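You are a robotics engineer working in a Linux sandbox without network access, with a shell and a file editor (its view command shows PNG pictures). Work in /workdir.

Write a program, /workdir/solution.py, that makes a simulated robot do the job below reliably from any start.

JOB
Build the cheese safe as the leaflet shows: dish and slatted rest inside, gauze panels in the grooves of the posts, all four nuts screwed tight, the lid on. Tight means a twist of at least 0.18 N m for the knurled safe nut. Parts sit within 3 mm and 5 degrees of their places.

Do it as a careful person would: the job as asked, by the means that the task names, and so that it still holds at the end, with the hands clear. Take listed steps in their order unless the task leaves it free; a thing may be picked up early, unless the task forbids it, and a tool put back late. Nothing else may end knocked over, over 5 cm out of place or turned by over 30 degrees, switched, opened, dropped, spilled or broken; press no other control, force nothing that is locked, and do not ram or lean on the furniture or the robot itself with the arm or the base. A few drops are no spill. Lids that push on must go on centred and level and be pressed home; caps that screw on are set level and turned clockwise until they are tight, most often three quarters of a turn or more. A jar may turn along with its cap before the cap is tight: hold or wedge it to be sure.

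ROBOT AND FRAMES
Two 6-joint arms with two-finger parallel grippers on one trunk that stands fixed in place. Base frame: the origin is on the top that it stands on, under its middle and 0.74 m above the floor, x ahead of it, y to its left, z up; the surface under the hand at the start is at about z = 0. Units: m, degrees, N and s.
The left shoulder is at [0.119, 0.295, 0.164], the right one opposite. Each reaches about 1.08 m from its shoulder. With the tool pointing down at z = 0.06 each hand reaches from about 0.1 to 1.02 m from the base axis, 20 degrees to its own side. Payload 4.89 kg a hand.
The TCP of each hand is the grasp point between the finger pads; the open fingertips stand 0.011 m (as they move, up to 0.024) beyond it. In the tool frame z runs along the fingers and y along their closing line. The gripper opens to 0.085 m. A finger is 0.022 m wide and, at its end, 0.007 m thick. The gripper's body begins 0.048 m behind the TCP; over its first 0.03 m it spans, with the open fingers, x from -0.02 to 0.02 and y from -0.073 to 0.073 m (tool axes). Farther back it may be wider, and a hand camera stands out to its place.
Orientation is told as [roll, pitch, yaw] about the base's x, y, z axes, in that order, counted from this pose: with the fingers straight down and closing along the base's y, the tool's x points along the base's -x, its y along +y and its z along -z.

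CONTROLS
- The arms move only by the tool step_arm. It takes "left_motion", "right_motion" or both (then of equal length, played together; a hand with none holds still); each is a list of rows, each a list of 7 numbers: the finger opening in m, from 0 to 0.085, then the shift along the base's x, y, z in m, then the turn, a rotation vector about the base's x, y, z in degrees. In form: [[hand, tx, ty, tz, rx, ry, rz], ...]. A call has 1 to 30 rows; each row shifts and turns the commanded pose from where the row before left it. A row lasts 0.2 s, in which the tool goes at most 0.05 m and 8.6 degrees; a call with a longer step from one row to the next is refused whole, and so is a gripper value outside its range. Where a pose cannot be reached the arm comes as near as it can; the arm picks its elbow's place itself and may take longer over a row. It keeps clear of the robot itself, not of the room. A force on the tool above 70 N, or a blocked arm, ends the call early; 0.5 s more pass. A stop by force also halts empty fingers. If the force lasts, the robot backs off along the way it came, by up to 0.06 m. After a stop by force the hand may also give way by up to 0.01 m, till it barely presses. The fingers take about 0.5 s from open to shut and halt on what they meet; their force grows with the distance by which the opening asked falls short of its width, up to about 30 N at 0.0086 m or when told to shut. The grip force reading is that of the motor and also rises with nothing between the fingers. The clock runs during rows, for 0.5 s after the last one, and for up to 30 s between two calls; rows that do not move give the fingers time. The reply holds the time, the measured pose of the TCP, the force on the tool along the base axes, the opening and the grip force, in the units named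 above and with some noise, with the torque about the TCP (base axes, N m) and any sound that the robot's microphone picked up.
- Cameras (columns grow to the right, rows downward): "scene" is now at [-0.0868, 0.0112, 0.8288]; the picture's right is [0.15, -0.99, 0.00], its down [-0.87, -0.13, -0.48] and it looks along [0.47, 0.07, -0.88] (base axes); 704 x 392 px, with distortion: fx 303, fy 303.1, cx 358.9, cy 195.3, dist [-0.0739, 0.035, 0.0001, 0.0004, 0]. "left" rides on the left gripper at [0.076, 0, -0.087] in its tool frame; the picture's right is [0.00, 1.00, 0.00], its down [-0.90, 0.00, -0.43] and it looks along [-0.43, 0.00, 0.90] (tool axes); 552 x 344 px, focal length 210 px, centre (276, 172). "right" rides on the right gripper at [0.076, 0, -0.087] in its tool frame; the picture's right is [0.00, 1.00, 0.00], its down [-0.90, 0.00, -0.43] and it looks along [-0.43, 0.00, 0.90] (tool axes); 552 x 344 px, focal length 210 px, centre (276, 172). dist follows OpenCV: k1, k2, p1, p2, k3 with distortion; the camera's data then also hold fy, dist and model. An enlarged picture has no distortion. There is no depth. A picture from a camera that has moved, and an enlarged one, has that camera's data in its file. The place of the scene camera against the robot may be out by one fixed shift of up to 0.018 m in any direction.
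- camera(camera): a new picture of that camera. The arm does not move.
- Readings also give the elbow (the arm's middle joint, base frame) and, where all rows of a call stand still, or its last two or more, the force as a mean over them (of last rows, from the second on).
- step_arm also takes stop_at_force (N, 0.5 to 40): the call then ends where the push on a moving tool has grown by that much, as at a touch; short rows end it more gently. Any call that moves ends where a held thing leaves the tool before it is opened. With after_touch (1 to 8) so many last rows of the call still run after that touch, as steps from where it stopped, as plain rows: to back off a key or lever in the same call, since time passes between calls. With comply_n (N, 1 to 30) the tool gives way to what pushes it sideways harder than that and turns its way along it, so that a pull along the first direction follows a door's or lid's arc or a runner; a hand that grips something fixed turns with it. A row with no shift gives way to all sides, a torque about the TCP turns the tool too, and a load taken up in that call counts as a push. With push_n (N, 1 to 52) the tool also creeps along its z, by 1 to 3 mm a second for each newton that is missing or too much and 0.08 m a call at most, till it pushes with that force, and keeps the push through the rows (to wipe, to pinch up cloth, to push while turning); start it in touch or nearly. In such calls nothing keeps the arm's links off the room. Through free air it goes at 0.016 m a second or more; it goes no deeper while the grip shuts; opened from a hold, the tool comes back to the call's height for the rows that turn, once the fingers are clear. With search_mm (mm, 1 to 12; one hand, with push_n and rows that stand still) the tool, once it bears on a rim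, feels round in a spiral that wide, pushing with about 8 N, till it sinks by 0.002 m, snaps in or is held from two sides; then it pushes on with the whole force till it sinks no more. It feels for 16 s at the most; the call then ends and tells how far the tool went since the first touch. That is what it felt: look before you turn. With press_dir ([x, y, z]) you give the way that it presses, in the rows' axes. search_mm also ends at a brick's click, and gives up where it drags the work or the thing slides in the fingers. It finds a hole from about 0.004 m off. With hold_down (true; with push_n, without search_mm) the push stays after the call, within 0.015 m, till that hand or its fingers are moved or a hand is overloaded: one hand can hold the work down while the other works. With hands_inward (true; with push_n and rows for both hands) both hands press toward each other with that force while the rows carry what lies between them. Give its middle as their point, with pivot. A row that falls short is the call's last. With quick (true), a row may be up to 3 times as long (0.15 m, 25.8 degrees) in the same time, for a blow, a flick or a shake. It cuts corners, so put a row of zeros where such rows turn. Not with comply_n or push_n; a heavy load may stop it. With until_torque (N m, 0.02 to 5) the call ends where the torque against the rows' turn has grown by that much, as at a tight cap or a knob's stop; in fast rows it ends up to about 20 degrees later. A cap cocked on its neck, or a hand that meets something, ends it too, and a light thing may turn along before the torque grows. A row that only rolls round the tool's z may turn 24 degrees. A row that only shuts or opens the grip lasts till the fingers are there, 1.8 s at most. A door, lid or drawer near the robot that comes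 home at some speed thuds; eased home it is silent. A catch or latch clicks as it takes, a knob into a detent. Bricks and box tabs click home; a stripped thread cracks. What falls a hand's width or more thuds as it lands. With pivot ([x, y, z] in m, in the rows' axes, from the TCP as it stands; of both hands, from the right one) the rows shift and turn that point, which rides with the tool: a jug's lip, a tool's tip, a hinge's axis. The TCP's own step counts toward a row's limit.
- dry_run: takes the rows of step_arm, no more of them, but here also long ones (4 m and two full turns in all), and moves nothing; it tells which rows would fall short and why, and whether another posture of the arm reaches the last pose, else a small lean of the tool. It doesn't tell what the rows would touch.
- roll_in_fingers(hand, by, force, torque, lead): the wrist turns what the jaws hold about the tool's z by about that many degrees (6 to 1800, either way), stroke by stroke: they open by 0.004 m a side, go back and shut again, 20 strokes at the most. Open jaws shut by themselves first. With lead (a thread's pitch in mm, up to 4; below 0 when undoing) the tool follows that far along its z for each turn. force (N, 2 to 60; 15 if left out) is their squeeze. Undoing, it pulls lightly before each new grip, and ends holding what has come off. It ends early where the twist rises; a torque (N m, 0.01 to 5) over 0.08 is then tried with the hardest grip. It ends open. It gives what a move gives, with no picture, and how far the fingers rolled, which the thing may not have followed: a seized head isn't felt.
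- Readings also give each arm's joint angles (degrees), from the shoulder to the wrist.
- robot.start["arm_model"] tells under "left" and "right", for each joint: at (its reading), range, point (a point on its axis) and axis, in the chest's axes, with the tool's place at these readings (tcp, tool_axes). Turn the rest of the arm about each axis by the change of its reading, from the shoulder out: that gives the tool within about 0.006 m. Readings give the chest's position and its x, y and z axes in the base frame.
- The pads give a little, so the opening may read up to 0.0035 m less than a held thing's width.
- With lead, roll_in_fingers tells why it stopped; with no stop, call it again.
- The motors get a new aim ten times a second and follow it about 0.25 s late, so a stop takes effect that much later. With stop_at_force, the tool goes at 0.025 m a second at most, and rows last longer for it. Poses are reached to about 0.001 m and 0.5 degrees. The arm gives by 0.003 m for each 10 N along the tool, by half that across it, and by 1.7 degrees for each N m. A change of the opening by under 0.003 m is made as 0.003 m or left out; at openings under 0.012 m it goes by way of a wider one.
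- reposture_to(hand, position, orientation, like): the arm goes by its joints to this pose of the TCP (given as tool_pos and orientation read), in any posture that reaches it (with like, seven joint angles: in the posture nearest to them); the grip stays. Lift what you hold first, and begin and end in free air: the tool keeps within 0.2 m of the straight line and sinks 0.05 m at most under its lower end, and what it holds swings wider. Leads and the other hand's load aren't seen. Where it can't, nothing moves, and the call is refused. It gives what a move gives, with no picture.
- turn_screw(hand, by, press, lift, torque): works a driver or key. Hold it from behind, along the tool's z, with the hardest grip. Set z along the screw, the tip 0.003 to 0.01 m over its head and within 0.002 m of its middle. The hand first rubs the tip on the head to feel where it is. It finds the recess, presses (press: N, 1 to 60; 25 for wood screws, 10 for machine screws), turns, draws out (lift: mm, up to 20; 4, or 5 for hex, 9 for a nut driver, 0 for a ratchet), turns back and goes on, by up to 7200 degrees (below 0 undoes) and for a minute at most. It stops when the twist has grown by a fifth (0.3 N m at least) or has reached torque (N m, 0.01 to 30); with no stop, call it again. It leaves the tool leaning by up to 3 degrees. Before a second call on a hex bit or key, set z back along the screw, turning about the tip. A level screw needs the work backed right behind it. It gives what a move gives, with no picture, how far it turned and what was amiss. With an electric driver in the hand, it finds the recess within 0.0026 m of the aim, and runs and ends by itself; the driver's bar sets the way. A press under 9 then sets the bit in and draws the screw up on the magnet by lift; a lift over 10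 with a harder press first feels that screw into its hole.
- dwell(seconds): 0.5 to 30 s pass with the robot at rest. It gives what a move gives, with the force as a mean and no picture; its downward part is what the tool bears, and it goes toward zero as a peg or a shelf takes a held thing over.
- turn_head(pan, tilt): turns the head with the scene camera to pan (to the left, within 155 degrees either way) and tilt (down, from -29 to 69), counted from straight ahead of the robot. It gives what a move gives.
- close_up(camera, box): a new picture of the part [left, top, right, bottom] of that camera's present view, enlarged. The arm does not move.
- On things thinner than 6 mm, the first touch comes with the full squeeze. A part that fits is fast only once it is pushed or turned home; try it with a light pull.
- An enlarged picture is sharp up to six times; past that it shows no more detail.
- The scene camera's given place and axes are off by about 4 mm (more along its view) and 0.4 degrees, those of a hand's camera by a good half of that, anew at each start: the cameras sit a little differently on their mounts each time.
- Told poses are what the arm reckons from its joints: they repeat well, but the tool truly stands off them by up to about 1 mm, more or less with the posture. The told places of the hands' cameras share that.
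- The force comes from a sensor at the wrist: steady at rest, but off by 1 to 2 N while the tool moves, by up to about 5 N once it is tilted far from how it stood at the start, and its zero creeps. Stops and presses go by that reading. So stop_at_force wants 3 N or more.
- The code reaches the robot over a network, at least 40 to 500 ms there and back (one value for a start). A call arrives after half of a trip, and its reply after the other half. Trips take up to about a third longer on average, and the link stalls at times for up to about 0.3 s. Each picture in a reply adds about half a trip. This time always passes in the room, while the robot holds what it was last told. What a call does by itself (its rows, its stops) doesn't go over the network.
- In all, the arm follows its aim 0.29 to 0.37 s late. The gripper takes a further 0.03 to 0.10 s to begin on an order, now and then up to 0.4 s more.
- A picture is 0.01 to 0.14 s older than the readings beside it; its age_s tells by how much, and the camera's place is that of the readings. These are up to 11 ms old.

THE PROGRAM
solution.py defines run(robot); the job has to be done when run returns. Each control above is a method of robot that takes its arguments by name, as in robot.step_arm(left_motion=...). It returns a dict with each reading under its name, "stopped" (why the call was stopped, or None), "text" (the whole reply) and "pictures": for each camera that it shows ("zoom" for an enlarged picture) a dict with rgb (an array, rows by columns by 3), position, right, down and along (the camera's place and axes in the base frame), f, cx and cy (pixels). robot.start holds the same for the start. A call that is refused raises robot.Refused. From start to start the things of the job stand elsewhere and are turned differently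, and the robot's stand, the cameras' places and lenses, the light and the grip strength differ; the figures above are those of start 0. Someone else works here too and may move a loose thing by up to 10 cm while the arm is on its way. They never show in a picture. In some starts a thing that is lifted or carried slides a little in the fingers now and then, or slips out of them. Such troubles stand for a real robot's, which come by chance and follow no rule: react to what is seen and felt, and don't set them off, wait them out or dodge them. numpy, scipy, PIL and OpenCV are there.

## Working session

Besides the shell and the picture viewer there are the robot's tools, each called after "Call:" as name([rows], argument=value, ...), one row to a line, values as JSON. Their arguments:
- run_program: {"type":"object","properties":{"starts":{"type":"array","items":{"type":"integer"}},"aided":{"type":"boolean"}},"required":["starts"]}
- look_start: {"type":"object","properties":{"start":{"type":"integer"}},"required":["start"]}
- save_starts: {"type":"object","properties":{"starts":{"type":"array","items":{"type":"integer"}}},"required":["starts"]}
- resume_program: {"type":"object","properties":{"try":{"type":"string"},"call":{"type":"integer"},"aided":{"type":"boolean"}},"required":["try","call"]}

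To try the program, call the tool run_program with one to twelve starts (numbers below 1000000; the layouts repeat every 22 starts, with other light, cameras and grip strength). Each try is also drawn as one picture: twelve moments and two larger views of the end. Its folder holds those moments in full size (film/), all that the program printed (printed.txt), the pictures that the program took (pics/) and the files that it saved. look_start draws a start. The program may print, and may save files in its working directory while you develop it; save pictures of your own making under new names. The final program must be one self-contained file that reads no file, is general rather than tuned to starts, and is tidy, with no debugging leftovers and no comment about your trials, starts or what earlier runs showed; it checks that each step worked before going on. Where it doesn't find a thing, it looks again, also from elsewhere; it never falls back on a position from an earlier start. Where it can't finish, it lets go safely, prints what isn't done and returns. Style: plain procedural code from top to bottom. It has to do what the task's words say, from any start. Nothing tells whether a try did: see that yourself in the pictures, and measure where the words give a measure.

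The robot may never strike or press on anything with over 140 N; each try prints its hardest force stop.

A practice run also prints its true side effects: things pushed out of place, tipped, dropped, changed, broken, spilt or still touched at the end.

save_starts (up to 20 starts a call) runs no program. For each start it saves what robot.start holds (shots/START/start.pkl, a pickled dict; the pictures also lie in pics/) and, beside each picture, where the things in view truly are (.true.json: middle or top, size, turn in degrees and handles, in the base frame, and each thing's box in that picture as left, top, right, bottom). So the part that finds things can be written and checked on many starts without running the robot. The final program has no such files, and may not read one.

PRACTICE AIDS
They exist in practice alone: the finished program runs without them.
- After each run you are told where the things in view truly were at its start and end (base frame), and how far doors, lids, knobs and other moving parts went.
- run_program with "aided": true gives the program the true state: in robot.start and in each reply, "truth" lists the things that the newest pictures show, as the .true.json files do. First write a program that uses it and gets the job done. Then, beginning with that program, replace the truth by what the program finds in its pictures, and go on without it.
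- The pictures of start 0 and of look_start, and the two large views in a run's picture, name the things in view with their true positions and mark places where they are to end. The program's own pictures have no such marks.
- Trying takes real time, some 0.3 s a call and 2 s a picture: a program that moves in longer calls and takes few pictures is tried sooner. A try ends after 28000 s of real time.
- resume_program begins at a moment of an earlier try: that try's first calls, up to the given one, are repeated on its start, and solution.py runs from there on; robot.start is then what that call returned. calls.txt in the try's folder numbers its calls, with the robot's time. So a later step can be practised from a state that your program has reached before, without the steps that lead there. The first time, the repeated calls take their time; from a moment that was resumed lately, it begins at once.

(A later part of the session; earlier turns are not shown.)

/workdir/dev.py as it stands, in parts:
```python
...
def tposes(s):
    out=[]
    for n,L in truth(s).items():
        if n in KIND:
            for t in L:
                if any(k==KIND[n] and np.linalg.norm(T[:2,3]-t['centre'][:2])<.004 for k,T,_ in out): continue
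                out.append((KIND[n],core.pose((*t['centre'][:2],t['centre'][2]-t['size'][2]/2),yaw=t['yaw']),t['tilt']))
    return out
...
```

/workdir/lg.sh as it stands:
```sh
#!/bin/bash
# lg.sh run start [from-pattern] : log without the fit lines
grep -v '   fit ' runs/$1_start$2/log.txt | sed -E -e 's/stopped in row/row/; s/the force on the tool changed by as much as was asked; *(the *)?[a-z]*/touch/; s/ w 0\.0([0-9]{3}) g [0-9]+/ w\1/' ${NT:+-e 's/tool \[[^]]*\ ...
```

```bash
cd /workdir && for s in 181 184; do echo == $s; grep -n CHECKPOINT runs/026_start$s/log.txt | awk '{$1="";print}' | cut -c1-60 | tr '\n' ';'; echo; done; ls runs/026_start181 runs/026_start181/pics | head -80; nproc; free -g; df -h /workdir
```

```text
== 181
 116.7 CHECKPOINT ready call 48 wall 258 cpu 7; 154.5 CHECKPOINT dish lined up call 69 wall 348 cpu 13; 165.1 CHECKPOINT dish done call 76 wall 372 cpu 13; 199.5 CHECKPOINT rest lined up call 94 wall 445 cpu 15; 210.3 CHECKPOINT rest done call 101 wall 469 cpu 15; 238.0 CHECKPOINT post 4 lined up call 118 wall 526 cpu 16; 261.5 CHECKPOINT post 4 done call 129 wall 586 cpu 16; 288.2 CHECKPOINT post 5 lined up call 146 wall 636 cpu 17; 320.0 CHECKPOINT post 5 done call 159 wall 764 cpu 17; 351.0 CHECKPOINT post 6 lined up call 176 wall 863 cpu 18; 403.1 CHECKPOINT post 6 done call 196 wall 1136 cpu 19; 429.6 CHECKPOINT post 7 lined up call 213 wall 1218 cpu 20; 453.1 CHECKPOINT post 7 done call 224 wall 1313 cpu 20; 482.6 CHECKPOINT long 1 lined up call 240 wall 1386 cpu 21; 517.1 CHECKPOINT long 1 done call 255 wall 1514 cpu 22; 548.9 CHECKPOINT long 0 lined up call 271 wall 1586 cpu 23; 561.4 CHECKPOINT long 0 lined up call 280 wall 1631 cpu 23; 573.8 CHECKPOINT long 0 lined up call 289 wall 1674 cpu 24; 581.9 CHECKPOINT trouble long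 0 call 292 wall 1695 cpu 24; 653.7 CHECKPOINT long 0 lined up call 333 wall 1860 cpu 30; 666.3 CHECKPOINT long 0 lined up call 342 wall 1898 cpu 30; 678.9 CHECKPOINT long 0 lined up call 351 wall 1936 cpu 31; 687.2 CHECKPOINT trouble long 0 call 354 wall 1958 cpu 31; 756.3 CHECKPOINT long 0 lined up call 393 wall 2175 cpu 37; 769.0 CHECKPOINT long 0 lined up call 402 wall 2254 cpu 37; 781.4 CHECKPOINT long 0 lined up call 411 wall 2307 cpu 38; 789.7 CHECKPOINT trouble long 0 call 414 wall 2346 cpu 38; 860.1 CHECKPOINT long 0 lined up call 453 wall 2542 cpu 45; 894.5 CHECKPOINT long 0 done call 468 wall 2669 cpu 45; 919.8 CHECKPOINT short 2 lined up call 485 wall 2726 cpu 46; 953.8 CHECKPOINT short 2 done call 500 wall 2851 cpu 47; 981.3 CHECKPOINT short 3 lined up call 517 wall 2902 cpu 48; CHECKPOINT short 3 done call 532 wall 3006 cpu 48; CHECKPOINT frame lined up call 548 wall 3060 cpu 50; CHECKPOINT frame done call 557 wall 3099 cpu 50; CHECKPOINT nut 0 lined up call 584 wall 3179 cpu 57; CHECKPOINT nut 0 done call 613 wall 3621 cpu 58; CHECKPOINT nut 2 lined up call 634 wall 3686 cpu 62; CHECKPOINT nut 2 done call 668 wall 4312 cpu 64; CHECKPOINT nut 3 lined up call 689 wall 4371 cpu 68; CHECKPOINT nut 3 done call 727 wall 5143 cpu 70; CHECKPOINT nut 24 lined up call 766 wall 5251 cpu 81; CHECKPOINT nut 24 done call 797 wall 5631 cpu 82; CHECKPOINT lid lined up call 814 wall 5681 cpu 84; CHECKPOINT lid done call 822 wall 5721 cpu 84;
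== 184
 105.5 CHECKPOINT ready call 48 wall 262 cpu 7; 134.7 CHECKPOINT dish lined up call 69 wall 338 cpu 12; 143.5 CHECKPOINT dish done call 76 wall 362 cpu 12; 168.7 CHECKPOINT rest lined up call 93 wall 421 cpu 14; 178.0 CHECKPOINT rest done call 100 wall 444 cpu 14; 201.1 CHECKPOINT post 4 lined up call 117 wall 503 cpu 15; 222.3 CHECKPOINT post 4 done call 128 wall 569 cpu 15; 245.0 CHECKPOINT post 5 lined up call 145 wall 618 cpu 16; 273.8 CHECKPOINT post 5 done call 158 wall 701 cpu 16; 299.8 CHECKPOINT post 6 lined up call 173 wall 779 cpu 17; 339.8 CHECKPOINT post 6 done call 191 wall 1012 cpu 17; 363.0 CHECKPOINT post 7 lined up call 208 wall 1091 cpu 19; 391.7 CHECKPOINT post 7 done call 221 wall 1216 cpu 19; 417.9 CHECKPOINT long 1 lined up call 239 wall 1286 cpu 20; 443.9 CHECKPOINT long 1 lined up call 255 wall 1395 cpu 21; 470.0 CHECKPOINT long 1 lined up call 271 wall 1505 cpu 21; 477.4 CHECKPOINT trouble long 1 call 274 wall 1528 cpu 21; 538.5 CHECKPOINT long 1 lined up call 314 wall 1666 cpu 27; 569.4 CHECKPOINT long 1 done call 329 wall 1792 cpu 28; 599.0 CHECKPOINT long 0 lined up call 347 wall 1868 cpu 29; 630.0 CHECKPOINT long 0 done call 362 wall 1965 cpu 29; 655.0 CHECKPOINT short 2 lined up call 379 wall 2008 cpu 30; 677.9 CHECKPOINT short 2 lined up call 394 wall 2104 cpu 31; 708.7 CHECKPOINT short 2 done call 409 wall 2303 cpu 32; 732.4 CHECKPOINT short 3 lined up call 426 wall 2371 cpu 33; 763.3 CHECKPOINT short 3 done call 441 wall 2533 cpu 33; 790.3 CHECKPOINT frame lined up call 459 wall 2610 cpu 35; 803.4 CHECKPOINT frame done call 468 wall 2657 cpu 35; 832.4 CHECKPOINT nut 1 lined up call 489 wall 2731 cpu 40; CHECKPOINT nut 1 done call 525 wall 3466 cpu 41; CHECKPOINT nut 0 lined up call 546 wall 3546 cpu 45; CHECKPOINT nut 0 done call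 580 wall 4155 cpu 46; CHECKPOINT nut 2 lined up call 601 wall 4225 cpu 51; CHECKPOINT nut 2 done call 635 wall 4885 cpu 53; CHECKPOINT nut 24 lined up call 668 wall 4985 cpu 61; CHECKPOINT nut 24 done call 702 wall 5634 cpu 62; CHECKPOINT lid lined up call 719 wall 5676 cpu 64; CHECKPOINT lid done call 727 wall 5716 cpu 64;
runs/026_start181:
calls.txt
cp_101.pkl
cp_118.pkl
cp_129.pkl
cp_146.pkl
cp_159.pkl
cp_176.pkl
cp_196.pkl
cp_213.pkl
cp_224.pkl
cp_240.pkl
cp_255.pkl
cp_271.pkl
cp_280.pkl
cp_289.pkl
cp_292.pkl
cp_333.pkl
cp_342.pkl
cp_351.pkl
cp_354.pkl
cp_393.pkl
cp_402.pkl
cp_411.pkl
cp_414.pkl
cp_453.pkl
cp_468.pkl
cp_48.pkl
cp_485.pkl
cp_500.pkl
cp_517.pkl
cp_532.pkl
cp_548.pkl
cp_557.pkl
cp_584.pkl
cp_613.pkl
cp_634.pkl
cp_668.pkl
cp_689.pkl
cp_69.pkl
cp_727.pkl
cp_76.pkl
cp_766.pkl
cp_797.pkl
cp_814.pkl
cp_822.pkl
cp_94.pkl
film.png
log.txt
printed.txt
solution.py
2
               total        used        free      shared  buff/cache   available
Mem:               3           0           3           0           0           3
Swap:              0           0           0
Filesystem      Size  Used Avail Use% Mounted on
/dev/vda        252G  1.8G   80G   3% /ls: cannot access 'runs/026_start181/pics': No such file or directory
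```

```bash
cd /workdir && NT=1 W=170 ./lg.sh 026 186 "post 7 done" | sed -n 1,75p
```

```text
 620.4 CHECKPOINT post 7 done call 278 wall 1932 cpu 26
 620.4 plan long 1 cost 0.93 [-4.5 0.0 117.8 | 0.0 -15.0 0.0]
 636.8 at grasp long 1 True [0.5 -1.3 -0.0 | 0.0 0.1 0.1] F [0.1, -0.5, 1.4] T [-0.04, 0.01, 0.02] w224
 638.4 closed F [0.1, -0.4, 1.6] T [-0.07, 0.01, 0.03] w061
 641.4 held long 1 [0.1 -0.2 -0.0 | 0.6 0.0 -0.1] 0.71 wide [0.6 -0.2 -0.0 | 0.6 -0.2 -0.2] 0.66 
 651.2 held long 1 [0.0 -0.7 0.0 | 0.7 -0.1 -0.2] 0.74 wide [0.2 -0.7 0.0 | 0.7 -0.3 -0.2] 0.75 
 654.2 held long 1 [0.2 -0.6 0.0 | 0.7 -0.0 -0.3] 0.68 wide [0.5 -0.6 0.0 | 0.7 -0.2 -0.3] 0.47 
 654.2 lined up [0.4 0.1 125.1 | 0.1 -0.0 0.1] safe [406.6 150.0 0.1 | 0.1 0.2 94.0]
 654.2 CHECKPOINT long 1 lined up call 296 wall 2027 cpu 28
 659.5 STOP row 7 (left hand): touch F [-0.9, 0.9, 1.3] T [-0.07, -0.1, 0.03] w061 
 659.5 levelled [0.1 0.3 116.8 | 0.1 0.1 0.1] F [-0.9, 0.9, 1.3] T [-0.07, -0.1, 0.03] w061
 661.8 held long 1 [-0.2 0.3 -0.0 | 0.1 0.0 0.1] 0.74 wide [-0.7 0.4 -0.0 | 0.1 0.9 0.1] 0.76 
 670.2 corner True [-1.1 -0.1 110.3 | -0.2 -3.3 -0.1] F [-0.8, 0.6, -0.5] T [-0.11, -0.1, 0.04] w061
 676.0 swung True [-1.7 -0.8 105.2 | 0.0 -0.1 -0.0] F [-0.6, 1.0, -0.5] T [-0.17, -0.08, 0.02] w061
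 679.1 in grooves True [0.3 -0.7 90.9 | 0.0 -0.1 -0.0] F [-0.7, 1.2, -0.1] T [-0.15, -0.1, 0.02] w061
 686.3 STOP row 6 (left hand): touch F [-0.5, 0.7, 0.7] T [-0.08, -0.08, 0.03] w061 
 686.3 seated [0.2 0.4 0.8 | 0.0 -0.1 -0.0] F [-0.5, 0.7, 0.7] T [-0.08, -0.08, 0.03] w061
 690.2 placed long 1 [0.0 0.7 0.9 | 0.2 0.0 -0.0] 0.79
 690.2 CHECKPOINT long 1 done call 311 wall 2232 cpu 28
 690.2 plan long 0 cost 0.94 [-4.5 0.0 117.8 | 0.0 -15.0 0.0]
 709.0 at grasp long 0 True [-0.5 0.6 0.7 | 0.1 0.1 -0.2] F [0.3, -0.1, 1.1] T [-0.09, 0.04, 0.03] w221
 710.4 closed F [0.1, -0.1, 1.7] T [-0.17, 0.02, 0.02] w061
 713.5 held long 0 [-0.1 -0.3 0.0 | 0.6 -0.0 -0.3] 0.57 wide [-0.1 -0.4 -0.0 | 0.6 -0.1 -0.3] 0.55 
 723.6 held long 0 [-0.1 -0.4 0.0 | 0.8 -0.1 -0.3] 0.67 wide [-0.0 -0.4 0.0 | 0.8 -0.5 -0.3] 0.69 
 726.7 held long 0 [-0.1 -0.5 0.0 | 0.8 0.0 -0.3] 0.70 wide [-0.2 -0.4 0.0 | 0.1 0.7 -0.3] 0.74 
 726.7 lined up [-0.4 -0.8 124.7 | 0.0 0.5 -0.0] safe [406.7 149.4 0.2 | 0.0 0.2 94.0]
 726.7 CHECKPOINT long 0 lined up call 329 wall 2333 cpu 29
 731.9 STOP row 7 (left hand): touch F [-0.6, 0.4, 0.6] T [-0.14, -0.15, 0.01] w061 
 731.9 levelled [1.2 0.2 116.0 | 0.1 -0.3 -0.1] F [-0.6, 0.4, 0.6] T [-0.14, -0.15, 0.01] w061
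 734.1 held long 0 [-0.1 0.2 -0.0 | 0.1 0.1 -0.1] 0.79 wide [-0.6 0.2 -0.0 | 0.1 0.5 -0.1] 0.79 
 742.5 corner True [1.6 -0.1 110.9 | -0.1 -4.1 -0.0] F [-1.4, -2.5, 1.3] T [-0.47, -0.16, 0.06] w061
 748.3 swung True [-4.7 -0.9 107.1 | 0.1 0.4 -0.1] F [-1.0, 3.9, 5.6] T [-0.42, -0.09, 0.01] w061
 749.9 STOP row 3 (left hand): touch F [-0.3, 1.1, -0.6] T [-0.17, -0.18, -0.02] w061 
 749.9 in grooves False [-5.5 -0.2 106.2 | 0.2 0.8 -0.2] F [-0.3, 1.1, -0.6] T [-0.17, -0.18, -0.02] w061
 754.3 held long 0 [-0.2 0.1 0.0 | 0.2 -0.1 -0.1] 0.71 wide [-0.3 0.1 0.0 | 0.2 -0.6 -0.1] 0.67 
 757.4 held long 0 [0.1 0.1 -0.0 | 0.1 0.1 -0.1] 0.71 wide [-0.3 0.1 0.0 | 0.1 0.5 -0.2] 0.71 
 757.4 lined up [-0.9 -0.5 124.2 | -0.2 0.4 0.4] safe [409.2 149.4 0.1 | -0.0 0.2 93.5]
 757.4 CHECKPOINT long 0 lined up call 345 wall 2449 cpu 30
 763.8 STOP row 12 (left hand): touch [478.6 157.8 249.2 | 1.3 -16.2 -87.0] F [-0.9, 1.4, -0.2] T [-0.22, -0.12, 0.03] w061 
 763.8 levelled [1.8 0.7 106.8 | 0.4 -0.6 -0.0] F [-0.9, 1.4, -0.2] T [-0.22, -0.12, 0.03] w061
 766.0 held long 0 [0.2 -0.2 -0.0 | 0.3 0.1 -0.3] 0.70 wide [0.2 -0.2 0.0 | 0.3 0.4 -0.3] 0.68 
 774.2 corner True [-0.6 -0.6 110.1 | -0.0 -3.4 -0.0] F [-0.3, 0.6, -0.5] T [-0.17, -0.23, 0.14] w061
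 780.1 swung True [-1.1 0.2 108.3 | 0.1 -0.6 -0.0] F [-0.6, 5.8, 6.8] T [-0.4, -0.21, 0.11] w061
 782.0 STOP row 5 (left hand): touch F [0.6, 1.1, -0.9] T [-0.12, -0.21, 0.16] w061 
 782.0 in grooves False [-1.9 0.3 102.9 | -0.1 0.1 0.1] F [0.6, 1.1, -0.9] T [-0.12, -0.21, 0.16] w061
 786.5 held long 0 [-0.1 0.1 0.0 | 0.1 -0.0 0.0] 0.50 wide [1.5 0.1 0.0 | 0.0 -1.1 -0.1] 0.52 
 789.5 held long 0 [0.2 -0.1 0.0 | 0.2 0.0 -0.1] 0.58 wide [1.5 -0.1 0.0 | 0.2 -0.3 -0.1] 0.67 
 789.5 lined up [-1.0 1.4 124.7 | 0.6 0.2 0.0] safe [409.5 149.0 0.4 | -0.1 0.1 93.4]
 789.5 CHECKPOINT long 0 lined up call 361 wall 2590 cpu 31
 798.8 TROUBLE the long 0 did not go in
 798.8 CHECKPOINT trouble long 0 call 364 wall 2613 cpu 31
 811.1 STOP row 7 (left hand): touch F [0.0, -0.3, 1.8] T [-0.1, 0.0, 0.02] w061 
 832.1 inspected long 0 2 [420.5 500.5 23.8 | 88.8 0.9 90.7] 0.76 hunt 0.65
 841.6 inspected long 0 2 [530.4 502.0 23.7 | 89.9 -0.3 -89.1] 0.63 hunt 0.64
 862.8 inspected long 0 2 [421.1 500.3 22.4 | 88.6 0.0 90.7] 0.75 hunt 0.63
 871.5 inspected long 0 2 [421.0 500.4 22.2 | 88.7 0.2 90.7] 0.63 hunt 0.61
 883.6 TROUBLE no hand can take the long 0
 883.6 CHECKPOINT trouble long 0 call 409 wall 2764 cpu 41
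 883.6 Traceback (most recent call last):
<run_path>.Trouble: no hand can take the long 0
 883.6 CHECKPOINT failed call 409 wall 2764 cpu 41
```

```bash
cd /workdir && NT=1 W=170 ./lg.sh 026 181 "long 1 done" | sed -n 1,40p; echo ....; NT=1 W=170 ./lg.sh 026 184 "post 7 done" | sed -n 1,45p
```

```text
 517.1 CHECKPOINT long 1 done call 255 wall 1514 cpu 22
 517.1 plan long 0 cost 0.96 [-4.5 0.0 117.8 | 0.0 -15.0 0.0]
 532.7 at grasp long 0 True [1.1 0.1 0.0 | 0.1 -0.0 0.0] F [-0.6, 0.5, 0.8] T [-0.1, -0.07, -0.03] w220
 534.2 closed F [-1.5, 0.4, 0.7] T [-0.06, -0.05, 0.0] w061
 537.1 held long 0 [0.2 -0.2 -0.0 | -0.1 0.0 -0.0] 0.55 wide [0.3 -0.2 -0.0 | -0.1 -0.1 -0.0] 0.54 
 546.4 held long 0 [-0.2 -0.2 -0.0 | -0.0 -0.1 0.0] 0.58 wide [-0.2 -0.2 -0.0 | 0.0 -0.1 0.0] 0.58 
 548.9 held long 0 [-0.2 0.0 -0.0 | 0.0 -0.1 0.1] 0.60 wide [-0.3 0.0 -0.0 | 0.1 0.8 0.1] 0.75 SLID
 548.9 lined up [-1.6 -0.0 125.1 | 0.2 0.8 -0.2] safe [410.6 -2.4 -0.1 | -0.1 0.1 90.3]
 548.9 CHECKPOINT long 0 lined up call 271 wall 1586 cpu 23
 559.0 held long 0 [0.0 -0.3 -0.0 | 0.0 0.0 -0.0] 0.55 wide [0.7 -0.3 -0.0 | 0.1 0.6 -0.1] 0.69 SLID
 561.4 held long 0 [-0.1 0.1 0.0 | 0.0 -0.0 0.1] 0.65 wide [-0.3 0.1 0.0 | 0.0 0.1 0.1] 0.67 
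 561.4 lined up [-1.9 0.1 128.1 | 0.4 -0.4 0.6] safe [411.3 -3.2 -0.2 | -0.1 0.1 89.6]
 561.4 CHECKPOINT long 0 lined up call 280 wall 1631 cpu 23
 571.3 held long 0 [-0.2 -0.1 0.0 | 0.1 -0.0 -0.0] 0.52 wide [-0.3 -0.1 0.0 | 0.1 -0.7 -0.0] 0.64 SLID
 573.8 held long 0 [0.1 0.5 0.0 | 0.2 -0.1 0.2] 0.68 wide [0.4 0.5 0.0 | 0.2 -0.3 0.2] 0.68 
 573.8 lined up [-2.4 0.4 128.2 | 0.1 -0.1 0.6] safe [414.4 -6.3 -0.4 | -0.1 0.1 87.6]
 573.8 CHECKPOINT long 0 lined up call 289 wall 1674 cpu 24
 581.9 TROUBLE the long 0 did not go in
 581.9 CHECKPOINT trouble long 0 call 292 wall 1695 cpu 24
 596.1 STOP row 11 (left hand): touch [424.7 329.8 130.4 | -0.7 -15.6 90.5] F [-0.8, 0.5, -0.1] T [-0.09, -0.03, -0.04] w061 
 615.5 inspected long 0 2 [425.4 331.7 7.9 | -0.0 -0.0 90.0] 0.64 hunt 0.53
 623.7 inspected long 0 2 [425.0 331.6 8.7 | -0.0 -0.0 89.9] 0.59 hunt 0.56
 623.7 plan long 0 cost 0.97 [-4.5 0.0 117.8 | 0.0 -15.0 0.0]
 637.5 at grasp long 0 True [0.5 0.7 -0.1 | -0.1 0.3 0.1] F [-0.3, 0.6, 0.7] T [-0.12, -0.04, 0.0] w220
 638.8 closed F [-1.3, 0.3, 1.5] T [-0.08, -0.06, -0.07] w061
 641.8 held long 0 [0.0 -0.1 -0.0 | 0.0 -0.0 0.1] 0.61 wide [0.1 -0.1 -0.0 | 0.0 -0.0 0.1] 0.59 
 651.2 held long 0 [-0.1 0.1 -0.0 | 0.0 -0.0 0.2] 0.63 wide [-0.1 0.1 -0.0 | 0.0 -0.2 0.2] 0.64 
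 653.7 held long 0 [-0.3 -0.1 -0.0 | 0.1 -0.1 0.1] 0.57 wide [-0.4 -0.1 -0.0 | 0.1 0.9 0.1] 0.68 SLID
 653.7 lined up [-1.7 0.2 124.9 | -0.0 1.1 0.1] safe [416.5 -8.2 -0.2 | -0.1 0.1 86.6]
 653.7 CHECKPOINT long 0 lined up call 333 wall 1860 cpu 30
 663.8 held long 0 [0.2 0.1 -0.0 | 0.1 0.0 0.1] 0.54 wide [-0.0 0.1 0.0 | 0.1 1.5 0.1] 0.62 
 666.3 held long 0 [0.1 0.0 -0.0 | 0.1 0.1 0.1] 0.64 wide [-0.2 -0.0 -0.0 | 0.1 0.4 0.1] 0.65 
 666.3 lined up [-1.4 -0.5 125.1 | -0.1 0.2 0.6] safe [416.8 -8.6 -0.1 | -0.2 0.1 86.3]
 666.3 CHECKPOINT long 0 lined up call 342 wall 1898 cpu 30
 676.4 held long 0 [0.0 -0.1 -0.0 | 0.0 0.0 0.1] 0.55 wide [0.8 -0.1 -0.0 | 0.1 -0.7 -0.0] 0.44 
 678.9 held long 0 [0.3 0.0 -0.0 | 0.2 0.1 0.0] 0.60 wide [0.8 0.0 -0.0 | 0.1 0.2 0.0] 0.67 
 678.9 lined up [-1.3 0.7 125.8 | 0.4 0.0 0.2] safe [416.9 -9.1 -0.3 | -0.1 0.1 86.0]
 678.9 CHECKPOINT long 0 lined up call 351 wall 1936 cpu 31
 687.2 TROUBLE the long 0 did not go in
 687.2 CHECKPOINT trouble long 0 call 354 wall 1958 cpu 31
....
 391.7 CHECKPOINT post 7 done call 221 wall 1216 cpu 19
 391.7 plan long 1 cost 0.94 [-4.5 0.0 117.8 | 0.0 -15.0 0.0]
 403.6 at grasp long 1 True [-0.8 0.9 0.8 | -0.5 0.2 0.5] F [0.2, -1.4, 0.3] T [0.17, 0.01, -0.01] w224
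 404.7 closed F [-0.3, -1.2, 1.0] T [0.04, -0.05, -0.03] w059
 407.4 held long 1 [0.2 0.1 -0.0 | 0.3 -0.0 0.2] 0.41 wide [0.4 0.1 0.0 | 0.3 -0.2 0.2] 0.41 
 416.1 held long 1 [0.2 0.4 -0.0 | 0.0 -0.0 0.1] 0.58 wide [0.6 0.3 0.0 | 0.1 1.4 0.1] 0.56 
 417.9 held long 1 [0.1 0.3 0.0 | 0.3 0.0 0.3] 0.69 wide [0.3 0.3 0.0 | 0.4 0.5 0.4] 0.82 SLID
 417.9 lined up [-1.8 -1.0 124.9 | -0.1 0.7 -0.4] safe [406.6 49.8 -1.7 | 0.1 0.2 91.0]
 417.9 CHECKPOINT long 1 lined up call 239 wall 1286 cpu 20
 422.0 STOP row 9 (left hand): touch F [-0.1, -0.4, -0.2] T [0.06, -0.01, 0.0] w059 
 422.0 levelled [0.8 0.1 111.7 | -0.0 0.1 0.1] F [-0.1, -0.4, -0.2] T [0.06, -0.01, 0.0] w059
 423.9 held long 1 [0.1 -0.0 -0.0 | 0.1 0.1 -0.0] 0.73 wide [0.2 -0.0 0.0 | 0.1 -1.9 -0.0] 0.82 
 430.6 corner True [0.9 -0.3 111.2 | 0.1 -4.2 0.0] F [0.5, -2.5, 0.5] T [-0.39, 0.07, -0.04] w059
 436.1 swung True [-3.9 0.5 107.4 | 0.1 0.3 0.2] F [-0.6, 5.2, 6.9] T [-0.15, 0.01, -0.04] w059
 438.1 STOP row 7 (left hand): touch F [0.5, 0.3, 0.0] T [-0.07, -0.08, 0.07] w059 
 438.1 in grooves False [-2.7 0.8 98.2 | -0.1 0.4 -0.0] F [0.5, 0.3, 0.0] T [-0.07, -0.08, 0.07] w059
 441.9 held long 1 [-0.2 -0.0 0.0 | -0.0 -0.1 0.1] 0.68 wide [1.8 -0.0 0.0 | -0.0 -5.0 0.0] 0.84 SLID
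 443.9 held long 1 [0.2 0.0 -0.0 | 0.0 0.0 0.0] 0.89 wide [0.6 0.0 0.0 | 0.0 -0.1 0.0] 0.88 
 443.9 lined up [-0.8 1.4 125.4 | 0.3 -0.2 -0.2] safe [401.0 44.1 -1.6 | 0.1 0.2 94.2]
 443.9 CHECKPOINT long 1 lined up call 255 wall 1395 cpu 21
 448.6 STOP row 12 (left hand): touch [347.1 41.9 243.2 | 1.0 -10.9 -85.9] F [-0.2, -0.5, -1.0] T [0.03, -0.04, 0.0] w059 
 448.6 levelled [1.3 1.0 106.1 | 0.3 -0.4 -0.0] F [-0.2, -0.5, -1.0] T [0.03, -0.04, 0.0] w059
 450.5 held long 1 [0.1 -0.5 -0.0 | 0.3 -0.0 -0.3] 0.79 wide [0.6 -0.5 0.0 | 0.3 0.2 -0.3] 0.87 
 457.0 corner True [-1.1 -1.0 110.8 | -0.2 -3.2 -0.3] F [0.3, -0.1, -0.6] T [0.03, 0.02, 0.0] w059
 462.5 swung True [-1.8 0.4 107.6 | 0.2 -0.4 0.4] F [-0.4, 3.1, 6.1] T [-0.14, -0.11, 0.03] w059
 464.4 STOP row 6 (left hand): touch F [1.5, -0.3, -0.7] T [-0.04, -0.11, 0.12] w059 
 464.4 in grooves False [-1.1 1.2 101.1 | 0.1 -0.0 0.3] F [1.5, -0.3, -0.7] T [-0.04, -0.11, 0.12] w059
 468.2 held long 1 [0.3 -0.1 0.0 | -0.0 0.0 0.0] 0.80 wide [1.0 -0.1 0.0 | 0.0 -0.3 0.0] 0.80 
 470.0 held long 1 [0.2 -0.2 0.0 | 0.0 0.0 -0.0] 0.80 wide [1.2 -0.2 0.0 | 0.0 -0.4 -0.0] 0.82 
 470.0 lined up [1.1 -0.3 125.5 | -0.0 -0.3 0.4] safe [399.5 43.1 -1.4 | 0.1 0.2 93.4]
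 470.0 CHECKPOINT long 1 lined up call 271 wall 1505 cpu 21
 477.4 TROUBLE the long 1 did not go in
 477.4 CHECKPOINT trouble long 1 call 274 wall 1528 cpu 21
 488.8 STOP row 6 (left hand): touch F [0.6, -1.2, 0.2] T [0.17, 0.12, 0.01] w059 
 505.4 inspected long 1 2 [490.0 397.2 8.1 | -0.0 -0.0 -89.9] 0.60 hunt 0.51
 512.7 inspected long 1 2 [490.3 397.5 7.2 | -0.0 0.0 90.1] 0.73 hunt 0.57
 512.7 plan long 1 cost 0.92 [-4.5 0.0 117.8 | 0.0 -15.0 0.0]
 524.1 at grasp long 1 True [0.6 -0.6 0.2 | 0.2 -0.2 -0.4] F [0.6, -0.5, 0.3] T [0.04, 0.07, 0.01] w219
 525.2 closed F [-1.2, -2.2, 0.7] T [0.09, 0.33, -0.05] w065
 527.9 held long 1 [-0.0 -0.1 -0.0 | 0.6 -0.0 -0.2] 0.55 wide [-0.0 -0.1 -0.0 | 0.6 -0.1 -0.2] 0.56 
 536.7 held long 1 [-0.2 0.2 -0.0 | 0.0 -0.1 -0.1] 0.69 wide [-0.1 0.0 -0.0 | 0.6 1.1 -0.0] 0.79 
 538.5 held long 1 [0.0 -0.2 -0.0 | 0.7 0.0 -0.1] 0.71 wide [0.0 -0.2 -0.0 | 0.6 0.7 -0.1] 0.74 
 538.5 lined up [-0.5 -0.8 125.2 | -0.2 0.2 0.1] safe [399.5 43.4 -1.4 | 0.1 0.1 93.3]
 538.5 CHECKPOINT long 1 lined up call 314 wall 1666 cpu 27
 543.1 STOP row 10 (left hand): touch [345.6 45.0 247.6 | 0.5 -15.3 -86.5] F [-0.5, 0.1, 0.1] T [-0.02, -0.09, 0.02] w059 
```

```bash
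cd /workdir && for s in 176 177 178 179 180 181 182 183 184 185 186 187; do echo -n "$s: "; grep -E 'levelled|plan (long|short)' runs/026_start$s/log.txt | sed -E 's/.*levelled \[([^|]*)\|.*/(\1)/; s/.*plan ([a-z]*) ([0-9]*).*/\1\2/' | tr '\n' ' '; echo; done; grep -h SLIP runs/026_start*/log.txt | cut -c1-200
```

```text
176: 
177: long0 (0.4 0.7 110.9 ) long1 (0.4 0.1 111.0 ) (0.2 1.7 110.8 ) long1 (1.0 0.8 110.9 ) short2 (1.0 0.8 111.1 ) short3 (0.4 -0.2 110.5 ) (-0.8 0.3 111.6 ) (-0.5 -0.3 111.1 ) 
178: long0 (0.4 -0.2 111.4 ) long1 (0.3 0.2 111.4 ) short2 (1.2 -0.2 111.7 ) short3 (0.4 -0.6 113.6 ) 
179: long0 long0 (0.6 0.9 111.8 ) long1 (0.1 0.3 118.3 ) long1 (0.3 0.3 111.1 ) (1.2 1.4 109.7 ) (0.9 1.1 110.8 ) long1 long1 (1.3 -1.1 108.3 ) 
180: long1 (0.0 0.7 108.4 ) long0 (-0.5 0.7 107.4 ) short2 (-0.3 0.2 108.4 ) short3 (0.3 0.5 108.6 ) 
181: long1 (0.8 0.6 111.2 ) long0 long0 long0 long0 (-0.1 1.0 110.3 ) short2 (0.5 -0.1 111.2 ) short3 (-0.3 -0.5 110.4 ) 
182: long1 (0.2 0.3 111.0 ) long0 (0.9 1.0 118.2 ) short2 (0.0 0.3 119.1 ) short3 (-0.1 0.0 114.7 ) 
183: long1 (0.5 0.9 116.8 ) long0 (1.2 0.9 111.4 ) short2 (0.8 0.5 110.8 ) short3 (0.3 0.1 111.0 ) 
184: long1 (0.8 0.1 111.7 ) (1.3 1.0 106.1 ) long1 (0.3 -0.2 111.3 ) long0 (0.5 0.0 113.4 ) short2 (0.6 -0.7 112.3 ) (-0.3 0.2 110.8 ) short3 (0.1 -0.4 113.0 ) 
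185: long1 (-0.3 -0.1 111.7 ) long0 (0.4 0.3 110.8 ) short2 (-0.3 0.0 111.2 ) short3 (0.2 -0.2 110.3 ) (-0.5 -1.0 108.4 ) (0.7 -0.3 111.3 ) short3 (0.2 -0.9 110.9 ) 
186: long1 (0.1 0.3 116.8 ) long0 (1.2 0.2 116.0 ) (1.8 0.7 106.8 ) 
187: long0 (0.2 -0.5 111.0 ) long1 (0.1 0.0 110.5 ) short2 (-0.3 0.7 111.5 ) short3 (0.8 -0.8 110.9 ) (-0.4 -0.3 111.9 ) 
 212.6 SLIP rest tool [595.2 423.9 188.2 | 0.1 -0.7 93.0] F [0.2, -0.1, 0.0] T [0.0, 0.01, 0.0] w 0.0000 g 25 stopped in row 3 (left hand): the held thing left the tool;  None
 872.1 SLIP nut 1 tool [358.9 -261.4 122.5 | -0.1 15.3 14.3] F [-0.4, -0.5, 0.5] T [0.14, -0.1, -0.04] w 0.0000 g 26 stopped in row 5 (right hand): the held thing left the tool; None
```

```bash
cd /workdir && grep -B12 -A3 'at grasp long 1' runs/026_start186/log.txt | cut -c1-170 | head -40;  grep -h mount runs/026_start*/log.txt | cut -c1-150
```

```text
 601.0 entry 144 radius 0.0018 True [-0.6 -0.3 137.0 | 0.3 0.2 0.1] tool [460.7 250.0 271.7 | -0.2 -1.8 4.2] F [-0.5, 0.4, 0.7] T [-0.09, -0.08, 0.02] w 0.0240 g 37
 605.9 entry 121 radius 0.0018 True [0.2 0.4 114.0 | 0.1 -0.2 0.1] tool [460.8 248.9 248.7 | -0.0 -1.4 4.2] F [-0.3, 0.2, 0.7] T [-0.05, -0.06, 0.02] w 0.0240 g 37
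 614.9 entry 5 radius 0.0018 True [-0.4 -0.6 -0.8 | -0.2 0.1 0.1] tool [460.7 249.2 133.9 | 0.3 -1.8 4.2] F [-0.5, 0.4, 3.1] T [-0.08, -0.07, 0.01] w 0.0240 g 36
 616.5 STOP stopped in row 3 (left hand): the force on the tool changed by as much as was asked; the c tool [460.7 249.1 133.9 | 0.3 -1.8 4.2] F [-0.5, 0.2, 1.6] T [-0.07
 616.5 seated [-0.4 -0.5 -0.8 | -0.2 0.1 0.1] tool [460.7 249.1 133.9 | 0.3 -1.8 4.2] F [-0.5, 0.2, 1.6] T [-0.07, -0.08, 0.01] w 0.0240 g 37
 620.4    fit safe [407.1 149.7 0.4 | -0.1 0.0 94.0] share 0.59 0.63 0.55 796 colour 0.90 zoom 1.3
 620.4    fit post [461.9 249.1 15.3 | 0.0 0.1 -175.9] share 0.61 0.79 0.47 175 colour 1.00 zoom 3.3
 620.4 placed post 7 [0.3 -0.3 -0.1 | 0.0 -0.0 0.1] 0.61
 620.4 CHECKPOINT post 7 done call 278 wall 1932 cpu 26
 620.4 plan long 1 cost 0.93 [-4.5 0.0 117.8 | 0.0 -15.0 0.0]
 628.4    fit long [490.7 484.9 14.2 | -0.1 0.0 90.1] share 0.77 0.89 0.67 205 colour 0.91 zoom 1.3
 630.6    fit long [491.6 484.5 14.0 | -0.6 0.0 90.1] share 0.76 0.85 0.69 205 colour 1.00 zoom 1.3
 636.8 at grasp long 1 True [0.5 -1.3 -0.0 | 0.0 0.1 0.1] tool [491.7 479.6 131.8 | -0.6 -14.9 90.2] F [0.1, -0.5, 1.4] T [-0.04, 0.01, 0.02] w 0.0224 g 0
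 638.4 closed tool [491.6 479.6 131.9 | -0.6 -14.9 90.2] F [0.1, -0.4, 1.6] T [-0.07, 0.01, 0.03] w 0.0061 g 35
 641.4    fit long [493.9 485.1 48.7 | -1.2 0.1 90.1] share 0.71 0.75 0.67 120 colour 0.83 zoom 1.1
 641.4    fit long [493.9 485.1 48.6 | -1.2 -0.2 90.1] share 0.66 0.76 0.58 119 colour 0.80 zoom 1.1
  43.8 mount right [-1.7 0.5 -0.7 | -0.1 0.1 0.1] 3 touch error 1.1 [185.4 67.1 0.5 | 0.1 0.0 113.5]
 113.9 mount left [0.4 -0.4 0.7 | 0.1 -0.1 -0.1] 3 touch error -0.9 [410.1 49.3 0.6 | 0.1 -0.0 90.2]
  40.3 mount right [-0.3 -0.8 2.7 | -0.1 0.0 0.0] 3 touch error -2.7 [209.0 176.6 0.7 | 0.0 -0.1 152.9]
 106.7 mount left [0.1 -0.0 2.5 | -0.2 -0.1 -0.0] 3 touch error -1.9 [410.6 148.5 1.5 | -0.0 0.1 90.3]
  48.3 mount right [-0.1 -0.1 4.6 | 0.1 -0.0 -0.0] 3 touch error -4.1 [201.2 60.8 0.6 | 0.0 -0.1 98.6]
 123.1 mount left [-0.2 -0.3 7.4 | 0.1 -0.0 -0.0] 3 touch error -6.4 [408.6 51.7 0.5 | -0.0 -0.1 90.3]
  41.5 mount right [-2.0 0.0 0.4 | -0.1 0.4 0.2] 3 touch error -0.0 [196.4 144.9 1.3 | -0.1 0.1 81.4]
 108.4 mount left [3.0 -0.4 -3.7 | -0.1 0.1 0.0] 3 touch error 3.1 [409.4 95.6 1.1 | 0.0 0.1 90.2]
  45.5 mount right [-0.3 -0.2 1.4 | -0.1 -0.1 -0.0] 3 touch error -1.0 [214.7 54.1 0.2 | -0.0 0.1 78.1]
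 116.7 mount left [-0.8 0.5 -0.6 | 0.2 -0.0 -0.0] 3 touch error 0.4 [409.9 0.0 0.8 | 0.0 0.1 89.7]
  49.9 mount right [-0.8 -1.9 1.9 | 0.0 -0.1 -0.0] 3 touch error -2.4 [192.3 50.1 1.3 | 0.1 -0.1 92.8]
 123.8 mount left [0.3 1.1 0.1 | -0.1 0.1 0.0] 3 touch error 0.4 [408.2 50.3 0.5 | 0.1 -0.0 90.3]
  47.6 mount right [1.3 -0.9 3.1 | -0.1 -0.0 -0.0] 3 touch error -2.9 [199.3 57.7 0.5 | -0.1 0.1 54.4]
 122.4 mount left [1.3 -1.6 -1.6 | -0.0 0.1 0.0] 3 touch error 0.7 [409.6 97.6 0.6 | -0.0 0.1 89.8]
  40.9 mount right [-3.0 -1.2 0.3 | -0.1 0.1 0.1] 3 touch error -0.5 [212.1 43.6 0.7 | 0.1 0.1 88.1]
 105.5 mount left [-1.7 -1.2 1.4 | -0.0 -0.1 0.0] 3 touch error -1.6 [409.0 51.7 0.2 | 0.1 0.0 89.9]
  45.6 mount right [-0.7 -0.4 -2.2 | -0.2 0.0 0.0] 3 touch error 2.1 [199.5 22.2 0.4 | 0.2 -0.0 116.1]
 117.7 mount left [-1.0 -1.9 -1.3 | 0.1 0.1 0.1] 3 touch error 0.1 [410.9 -0.4 0.9 | 0.1 0.1 89.8]
  46.8 mount right [-1.7 1.1 -4.8 | 0.4 -0.2 -0.1] 3 touch error 4.0 [210.6 130.8 1.4 | 0.1 -0.2 80.9]
 121.7 mount left [-2.3 -2.3 6.5 | 0.2 0.0 0.1] 3 touch error -6.7 [409.2 150.2 1.2 | 0.0 0.0 90.5]
  41.3 mount right [-0.5 -2.2 5.8 | 0.2 0.1 0.1] 3 touch error -6.3 [194.3 -8.8 0.8 | -0.1 0.1 4.1]
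 112.1 mount left [1.9 1.7 0.2 | 0.2 0.1 0.0] 3 touch error 0.2 [409.2 47.1 0.3 | 0.1 0.0 90.1]
```

```bash
cd /workdir && cat > t14.py <<'E'
from dev import *
for s in range(22):
    P=tposes(s)
    fr=[T for k,T,t in P if k=='frame']; b=[T for k,T,t in P if k=='base']
    print(s,'frame',np.round(fr[0][:2,3],2) if fr else None,'base',np.round(b[0][:2,3],2) if b else None,' '.join('(%.2f %.2f z%.0f t%.0f)'%(*T[:2,3],T[2,3]*1e3,t) for k,T,t in P if k=='nut'), '|', ' '.join('%s(%.2f %.2f t%.0f)'%(k,*T[:2,3],t) for k,T,t in P if k in('dish','rest')))
E
python3 t14.py; NT=1 W=150 ./lg.sh 026 185 "nut 0 done|nut 1 done" | grep -v -E 'stroke|rolled|STOP' | tail -50
```

```text
0 frame [ 0.39 -0.28] base [0.19 0.1 ] (0.15 -0.23 z0 t0) (0.20 -0.40 z8 t0) (0.27 -0.35 z8 t0) (0.27 -0.40 z8 t0) | dish(0.58 0.27 t17) rest(0.57 0.45 t0)
1 frame [ 0.39 -0.28] base [0.19 0.07] (0.21 -0.40 z8 t0) (0.27 -0.35 z8 t0) (0.26 -0.42 z8 t0) (0.10 -0.29 z0 t0) | dish(0.55 0.24 t14) rest(0.60 0.50 t3)
2 frame [ 0.39 -0.18] base [0.21 0.18] (0.15 -0.16 z0 t0) (0.21 -0.30 z8 t0) (0.27 -0.25 z8 t0) (0.26 -0.33 z3 t50) | dish(0.56 0.37 t0) rest(0.58 0.61 t0)
3 frame [ 0.44 -0.28] base [0.2  0.06] (0.27 -0.40 z8 t0) (0.32 -0.35 z8 t0) (0.32 -0.40 z8 t0) (0.10 -0.27 z0 t0) | dish(0.64 0.27 t0) rest(0.65 0.48 t3)
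4 frame [ 0.44 -0.24] base [0.2  0.15] (0.27 -0.35 z8 t0) (0.42 -0.09 z1 t8) (0.31 -0.38 z3 t50) | dish(0.62 0.34 t0) rest(0.63 0.48 t0)
5 frame [ 0.44 -0.34] base [0.22 0.06] (0.21 -0.43 z0 t0) (0.28 -0.42 z8 t0) (0.32 -0.40 z8 t0) | dish(0.64 0.25 t0) rest(0.63 0.42 t0)
6 frame [ 0.39 -0.28] base [0.19 0.05] (0.09 -0.27 z0 t0) (0.18 -0.39 z0 t0) (0.27 -0.35 z8 t0) (0.27 -0.40 z8 t0) | dish(0.54 0.30 t0) rest(0.59 0.42 t0)
7 frame [ 0.44 -0.24] base [0.2  0.06] (0.25 -0.36 z8 t0) (0.32 -0.30 z8 t0) (0.32 -0.35 z8 t0) | dish(0.61 0.30 t0) rest(0.62 0.45 t0)
8 frame [ 0.44 -0.28] base [0.21 0.04] (0.06 -0.22 z0 t0) (0.24 -0.39 z8 t0) (0.32 -0.35 z8 t0) (0.32 -0.40 z8 t0) | dish(0.58 0.27 t0) rest(0.62 0.40 t0)
9 frame [ 0.44 -0.34] base [0.2  0.02] (0.23 -0.46 z1 t8) (0.32 -0.40 z8 t0) (0.32 -0.45 z8 t0) | dish(0.64 0.26 t0) rest(0.62 0.42 t3)
10 frame [ 0.44 -0.18] base [0.21 0.13] (0.15 -0.14 z0 t0) (0.24 -0.31 z8 t0) (0.31 -0.25 z8 t0) | dish(0.60 0.34 t16) rest(0.64 0.57 t3)
11 frame [ 0.39 -0.28] base [ 0.19 -0.01] (0.40 -0.14 z0 t0) (0.27 -0.35 z8 t0) (0.27 -0.40 z8 t0) | dish(0.61 0.25 t15) rest(0.57 0.40 t0)
12 frame [ 0.39 -0.24] base [0.17 0.07] (0.23 -0.34 z8 t0) (0.27 -0.30 z8 t0) (0.27 -0.35 z8 t0) | dish(0.60 0.37 t0) rest(0.55 0.48 t0)
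13 frame [ 0.39 -0.18] base [0.25 0.16] (0.20 -0.26 z8 t0) (0.21 -0.30 z8 t0) (0.26 -0.25 z8 t0) (0.27 -0.30 z8 t0) | dish(0.57 0.37 t0) rest(0.60 0.56 t7)
14 frame [ 0.39 -0.18] base [0.22 0.12] (0.08 -0.22 z0 t0) (0.20 -0.34 z4 t90) (0.37 -0.34 z4 t90) (0.27 -0.30 z8 t0) | dish(0.59 0.34 t0) rest(0.56 0.45 t0)
15 frame [ 0.44 -0.38] base [ 0.22 -0.04] (0.39 -0.24 z0 t0) (0.32 -0.50 z8 t0) (0.16 -0.38 z0 t0) (0.28 -0.49 z8 t0) | dish(0.56 0.16 t0) rest(0.63 0.39 t3)
16 frame [ 0.44 -0.34] base [0.21 0.02] (0.23 -0.48 z1 t8) (0.32 -0.40 z8 t0) (0.32 -0.45 z8 t0) (0.15 -0.32 z0 t0) | dish(0.62 0.19 t14) rest(0.63 0.38 t0)
17 frame [ 0.39 -0.34] base [ 0.19 -0.06] (0.09 -0.30 z0 t0) (0.27 -0.40 z8 t0) (0.26 -0.45 z8 t0) | dish(0.61 0.22 t0) rest(0.59 0.42 t3)
18 frame [ 0.44 -0.24] base [0.19 0.14] (0.16 -0.22 z0 t0) (0.26 -0.36 z8 t0) (0.44 -0.09 z1 t8) | dish(0.62 0.35 t0) rest(0.62 0.56 t3)
19 frame [ 0.39 -0.38] base [ 0.29 -0.09] (0.19 -0.49 z8 t0) (0.27 -0.45 z8 t0) (0.27 -0.50 z8 t0) | dish(0.58 0.17 t0) rest(0.58 0.28 t0)
20 frame [ 0.39 -0.28] base [0.23 0.05] (0.13 -0.22 z0 t0) (0.21 -0.40 z8 t0) (0.27 -0.35 z8 t0) | dish(0.61 0.30 t0) rest(0.59 0.42 t3)
21 frame [ 0.34 -0.34] base [ 0.19 -0.01] (0.18 -0.47 z8 t0) (0.22 -0.40 z8 t0) (0.22 -0.45 z8 t0) | dish(0.56 0.20 t25) rest(0.54 0.37 t0)
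1149.9 CHECKPOINT nut 0 done call 507 wall 3747 cpu 40
1159.9 inspected nut 1 2 [320.1 -449.1 7.7 | -0.0 0.0 118.3] 0.66 hunt 0.62
1159.9 plan nut 1 cost 0.47 [0.0 0.0 26.8 | 0.0 0.0 -160.0]
1174.5 at grasp nut 1 True [0.2 0.1 0.5 | 0.2 -0.1 -0.1] F [0.4, -0.2, -0.2] T [0.06, 0.06, -0.01] w385
1175.9 closed F [0.2, -0.2, 0.0] T [0.03, 0.07, 0.0] w266
1178.7 held nut 1 [-0.2 -0.4 0.0 | -0.0 -0.0 0.0] 0.70 wide [-0.4 -0.3 0.5 | -0.0 -0.9 0.0] 0.69 
1184.8 held nut 1 [0.6 0.0 0.1 | 0.0 -0.0 -0.0] 0.72 wide [0.7 0.0 0.3 | 0.0 -0.9 -0.0] 0.73 
1187.7 held nut 1 [0.9 0.5 0.2 | -0.0 -0.0 -0.0] 0.71 wide [0.5 0.4 1.2 | 0.0 -1.0 -0.0] 0.74 
1187.7 lined up [0.0 0.3 24.9 | 0.0 0.1 -0.1] safe [405.5 -5.0 -0.6 | -0.3 -0.2 89.4]
1187.7 CHECKPOINT nut 1 lined up call 528 wall 3826 cpu 45
1193.6 entry 11 radius 0.0018 True [-0.9 0.1 4.1 | -0.0 0.2 -0.2] F [0.8, 0.6, -0.2] T [-0.04, 0.06, 0.0] w266
1195.6 seated [0.5 -0.5 0.8 | -0.0 0.2 -0.2] F [0.9, -0.2, 0.1] T [0.07, 0.19, 0.01] w266
1199.4 placed nut 1 [-1.2 -0.8 1.3 | -0.0 0.0 -0.0] 0.71
1211.5 at nut [-0.5 -0.7 0.3 | 0.2 -0.3 -0.1] F [0.6, -0.3, 0.0] T [0.06, 0.09, 0.01] w355
1289.6 placed nut 1 [-0.7 0.1 0.0 | 0.3 -0.1 -0.0] 0.71
1289.6 CHECKPOINT nut 1 done call 557 wall 4155 cpu 46
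1300.9 inspected nut 2 2 [320.0 -397.4 8.3 | 0.0 0.0 128.3] 0.70 hunt 0.62
1300.9 plan nut 2 cost 0.50 [0.0 0.0 26.8 | 0.0 0.0 180.0]
1314.3 at grasp nut 2 True [0.2 -1.0 0.3 | -0.2 -0.3 0.0] F [1.0, 0.3, -0.1] T [-0.03, 0.14, -0.01] w385
1315.6 closed F [1.0, 0.3, -0.4] T [-0.02, 0.13, -0.01] w266
1318.6 held nut 2 [-0.2 -0.3 0.0 | 0.0 -0.0 0.0] 0.72 wide [-0.4 -0.3 0.6 | 0.0 -0.7 0.0] 0.72 
1322.8 held nut 2 [1.1 0.0 0.2 | 0.0 -0.0 -0.0] 0.60 wide [1.0 0.0 0.6 | 0.0 -0.7 0.0] 0.60 
1325.6 held nut 2 [0.9 0.5 0.2 | 0.0 -0.0 -0.0] 0.58 wide [0.7 0.5 0.9 | 0.0 -0.8 -0.0] 0.58 
1325.6 lined up [0.5 1.0 24.7 | -0.0 0.3 -0.0] safe [403.3 -6.1 -1.0 | -0.3 -0.0 90.0]
1325.6 CHECKPOINT nut 2 lined up call 578 wall 4231 cpu 51
1331.5 entry 11 radius 0.0018 True [-0.1 -0.2 4.1 | -0.0 0.2 -0.0] F [0.8, 0.1, -0.4] T [0.0, 0.1, -0.01] w266
1333.4 seated [-0.2 -0.1 0.4 | -0.0 0.2 -0.1] F [0.7, -0.1, 0.1] T [-0.01, 0.09, -0.04] w263
1337.2 placed nut 2 [-1.1 -0.0 0.8 | 0.1 0.1 -0.0] 0.60
1349.3 at nut [0.6 0.2 0.3 | -0.3 -0.1 -0.2] F [0.5, 0.0, 0.3] T [0.02, 0.08, 0.0] w355
1426.4 placed nut 2 [-1.0 0.2 -0.6 | 0.4 -0.3 -0.0] 0.73
1426.4 CHECKPOINT nut 2 done call 607 wall 4595 cpu 52
1436.5 inspected nut 24 2 [64.4 -293.3 6.9 | 0.0 9.9 161.5] 0.12 hunt 0.15
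1445.9 inspected nut 24 2 [60.4 -296.8 -2.4 | 0.0 11.9 122.7] 0.51 hunt 0.59
1456.7 inspected nut 24 2 [102.4 -296.1 21.0 | -0.0 70.3 0.3] 0.09 hunt -0.10
1470.4 inspected nut 24 2 [406.6 -144.6 38.3 | 0.0 47.5 88.1] 0.27 hunt 0.20
1482.4 inspected nut 24 2 [433.6 -141.8 46.4 | 0.0 85.7 89.3] 0.23 hunt 0.21
1494.7 inspected nut 24 2 [266.0 -522.9 24.5 | -180.0 83.8 106.0] 0.17 hunt 0.07
1503.8 inspected nut 24 2 [280.6 -542.4 5.9 | 180.0 83.7 -69.8] 0.13 hunt 0.09
1515.0 inspected nut 24 2 [28.7 -74.3 257.8 | 0.0 50.5 -178.4] 0.21 hunt 0.08
1524.3 inspected nut 24 2 [415.3 6.8 48.3 | 0.0 66.3 -1.9] 0.33 hunt 0.47
1535.7 inspected nut 24 2 [403.9 2.1 74.8 | -180.0 60.2 179.3] 0.25 hunt 0.26
1545.3 inspected nut 24 2 [392.0 -366.4 26.3 | 0.0 73.0 -90.9] 0.07 hunt 0.04
1554.2 inspected nut 24 2 [546.3 -502.9 65.6 | 180.0 86.7 -99.4] 0.17 hunt 0.13
1563.9 inspected nut 24 2 [467.3 -103.3 178.7 | 180.0 9.1 8.9] 0.40 hunt 0.44
1572.5 inspected nut 24 2 [464.3 -102.8 164.6 | 180.0 5.3 27.0] 0.39 hunt 0.34
1585.8 inspected nut 24 2 [21.6 78.9 244.7 | 0.0 31.3 -38.5] 0.33 hunt 0.12
1596.3 inspected nut 24 2 [45.6 56.6 373.2 | 180.0 48.3 177.3] 0.27 hunt 0.08
1605.3 inspected nut 24 2 [411.0 -21.1 52.1 | 0.0 73.7 -5.5] 0.35 hunt 0.36
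1616.2 inspected nut 24 2 [429.6 -49.2 51.9 | 0.0 87.9 179.1] 0.44 hunt 0.55
```

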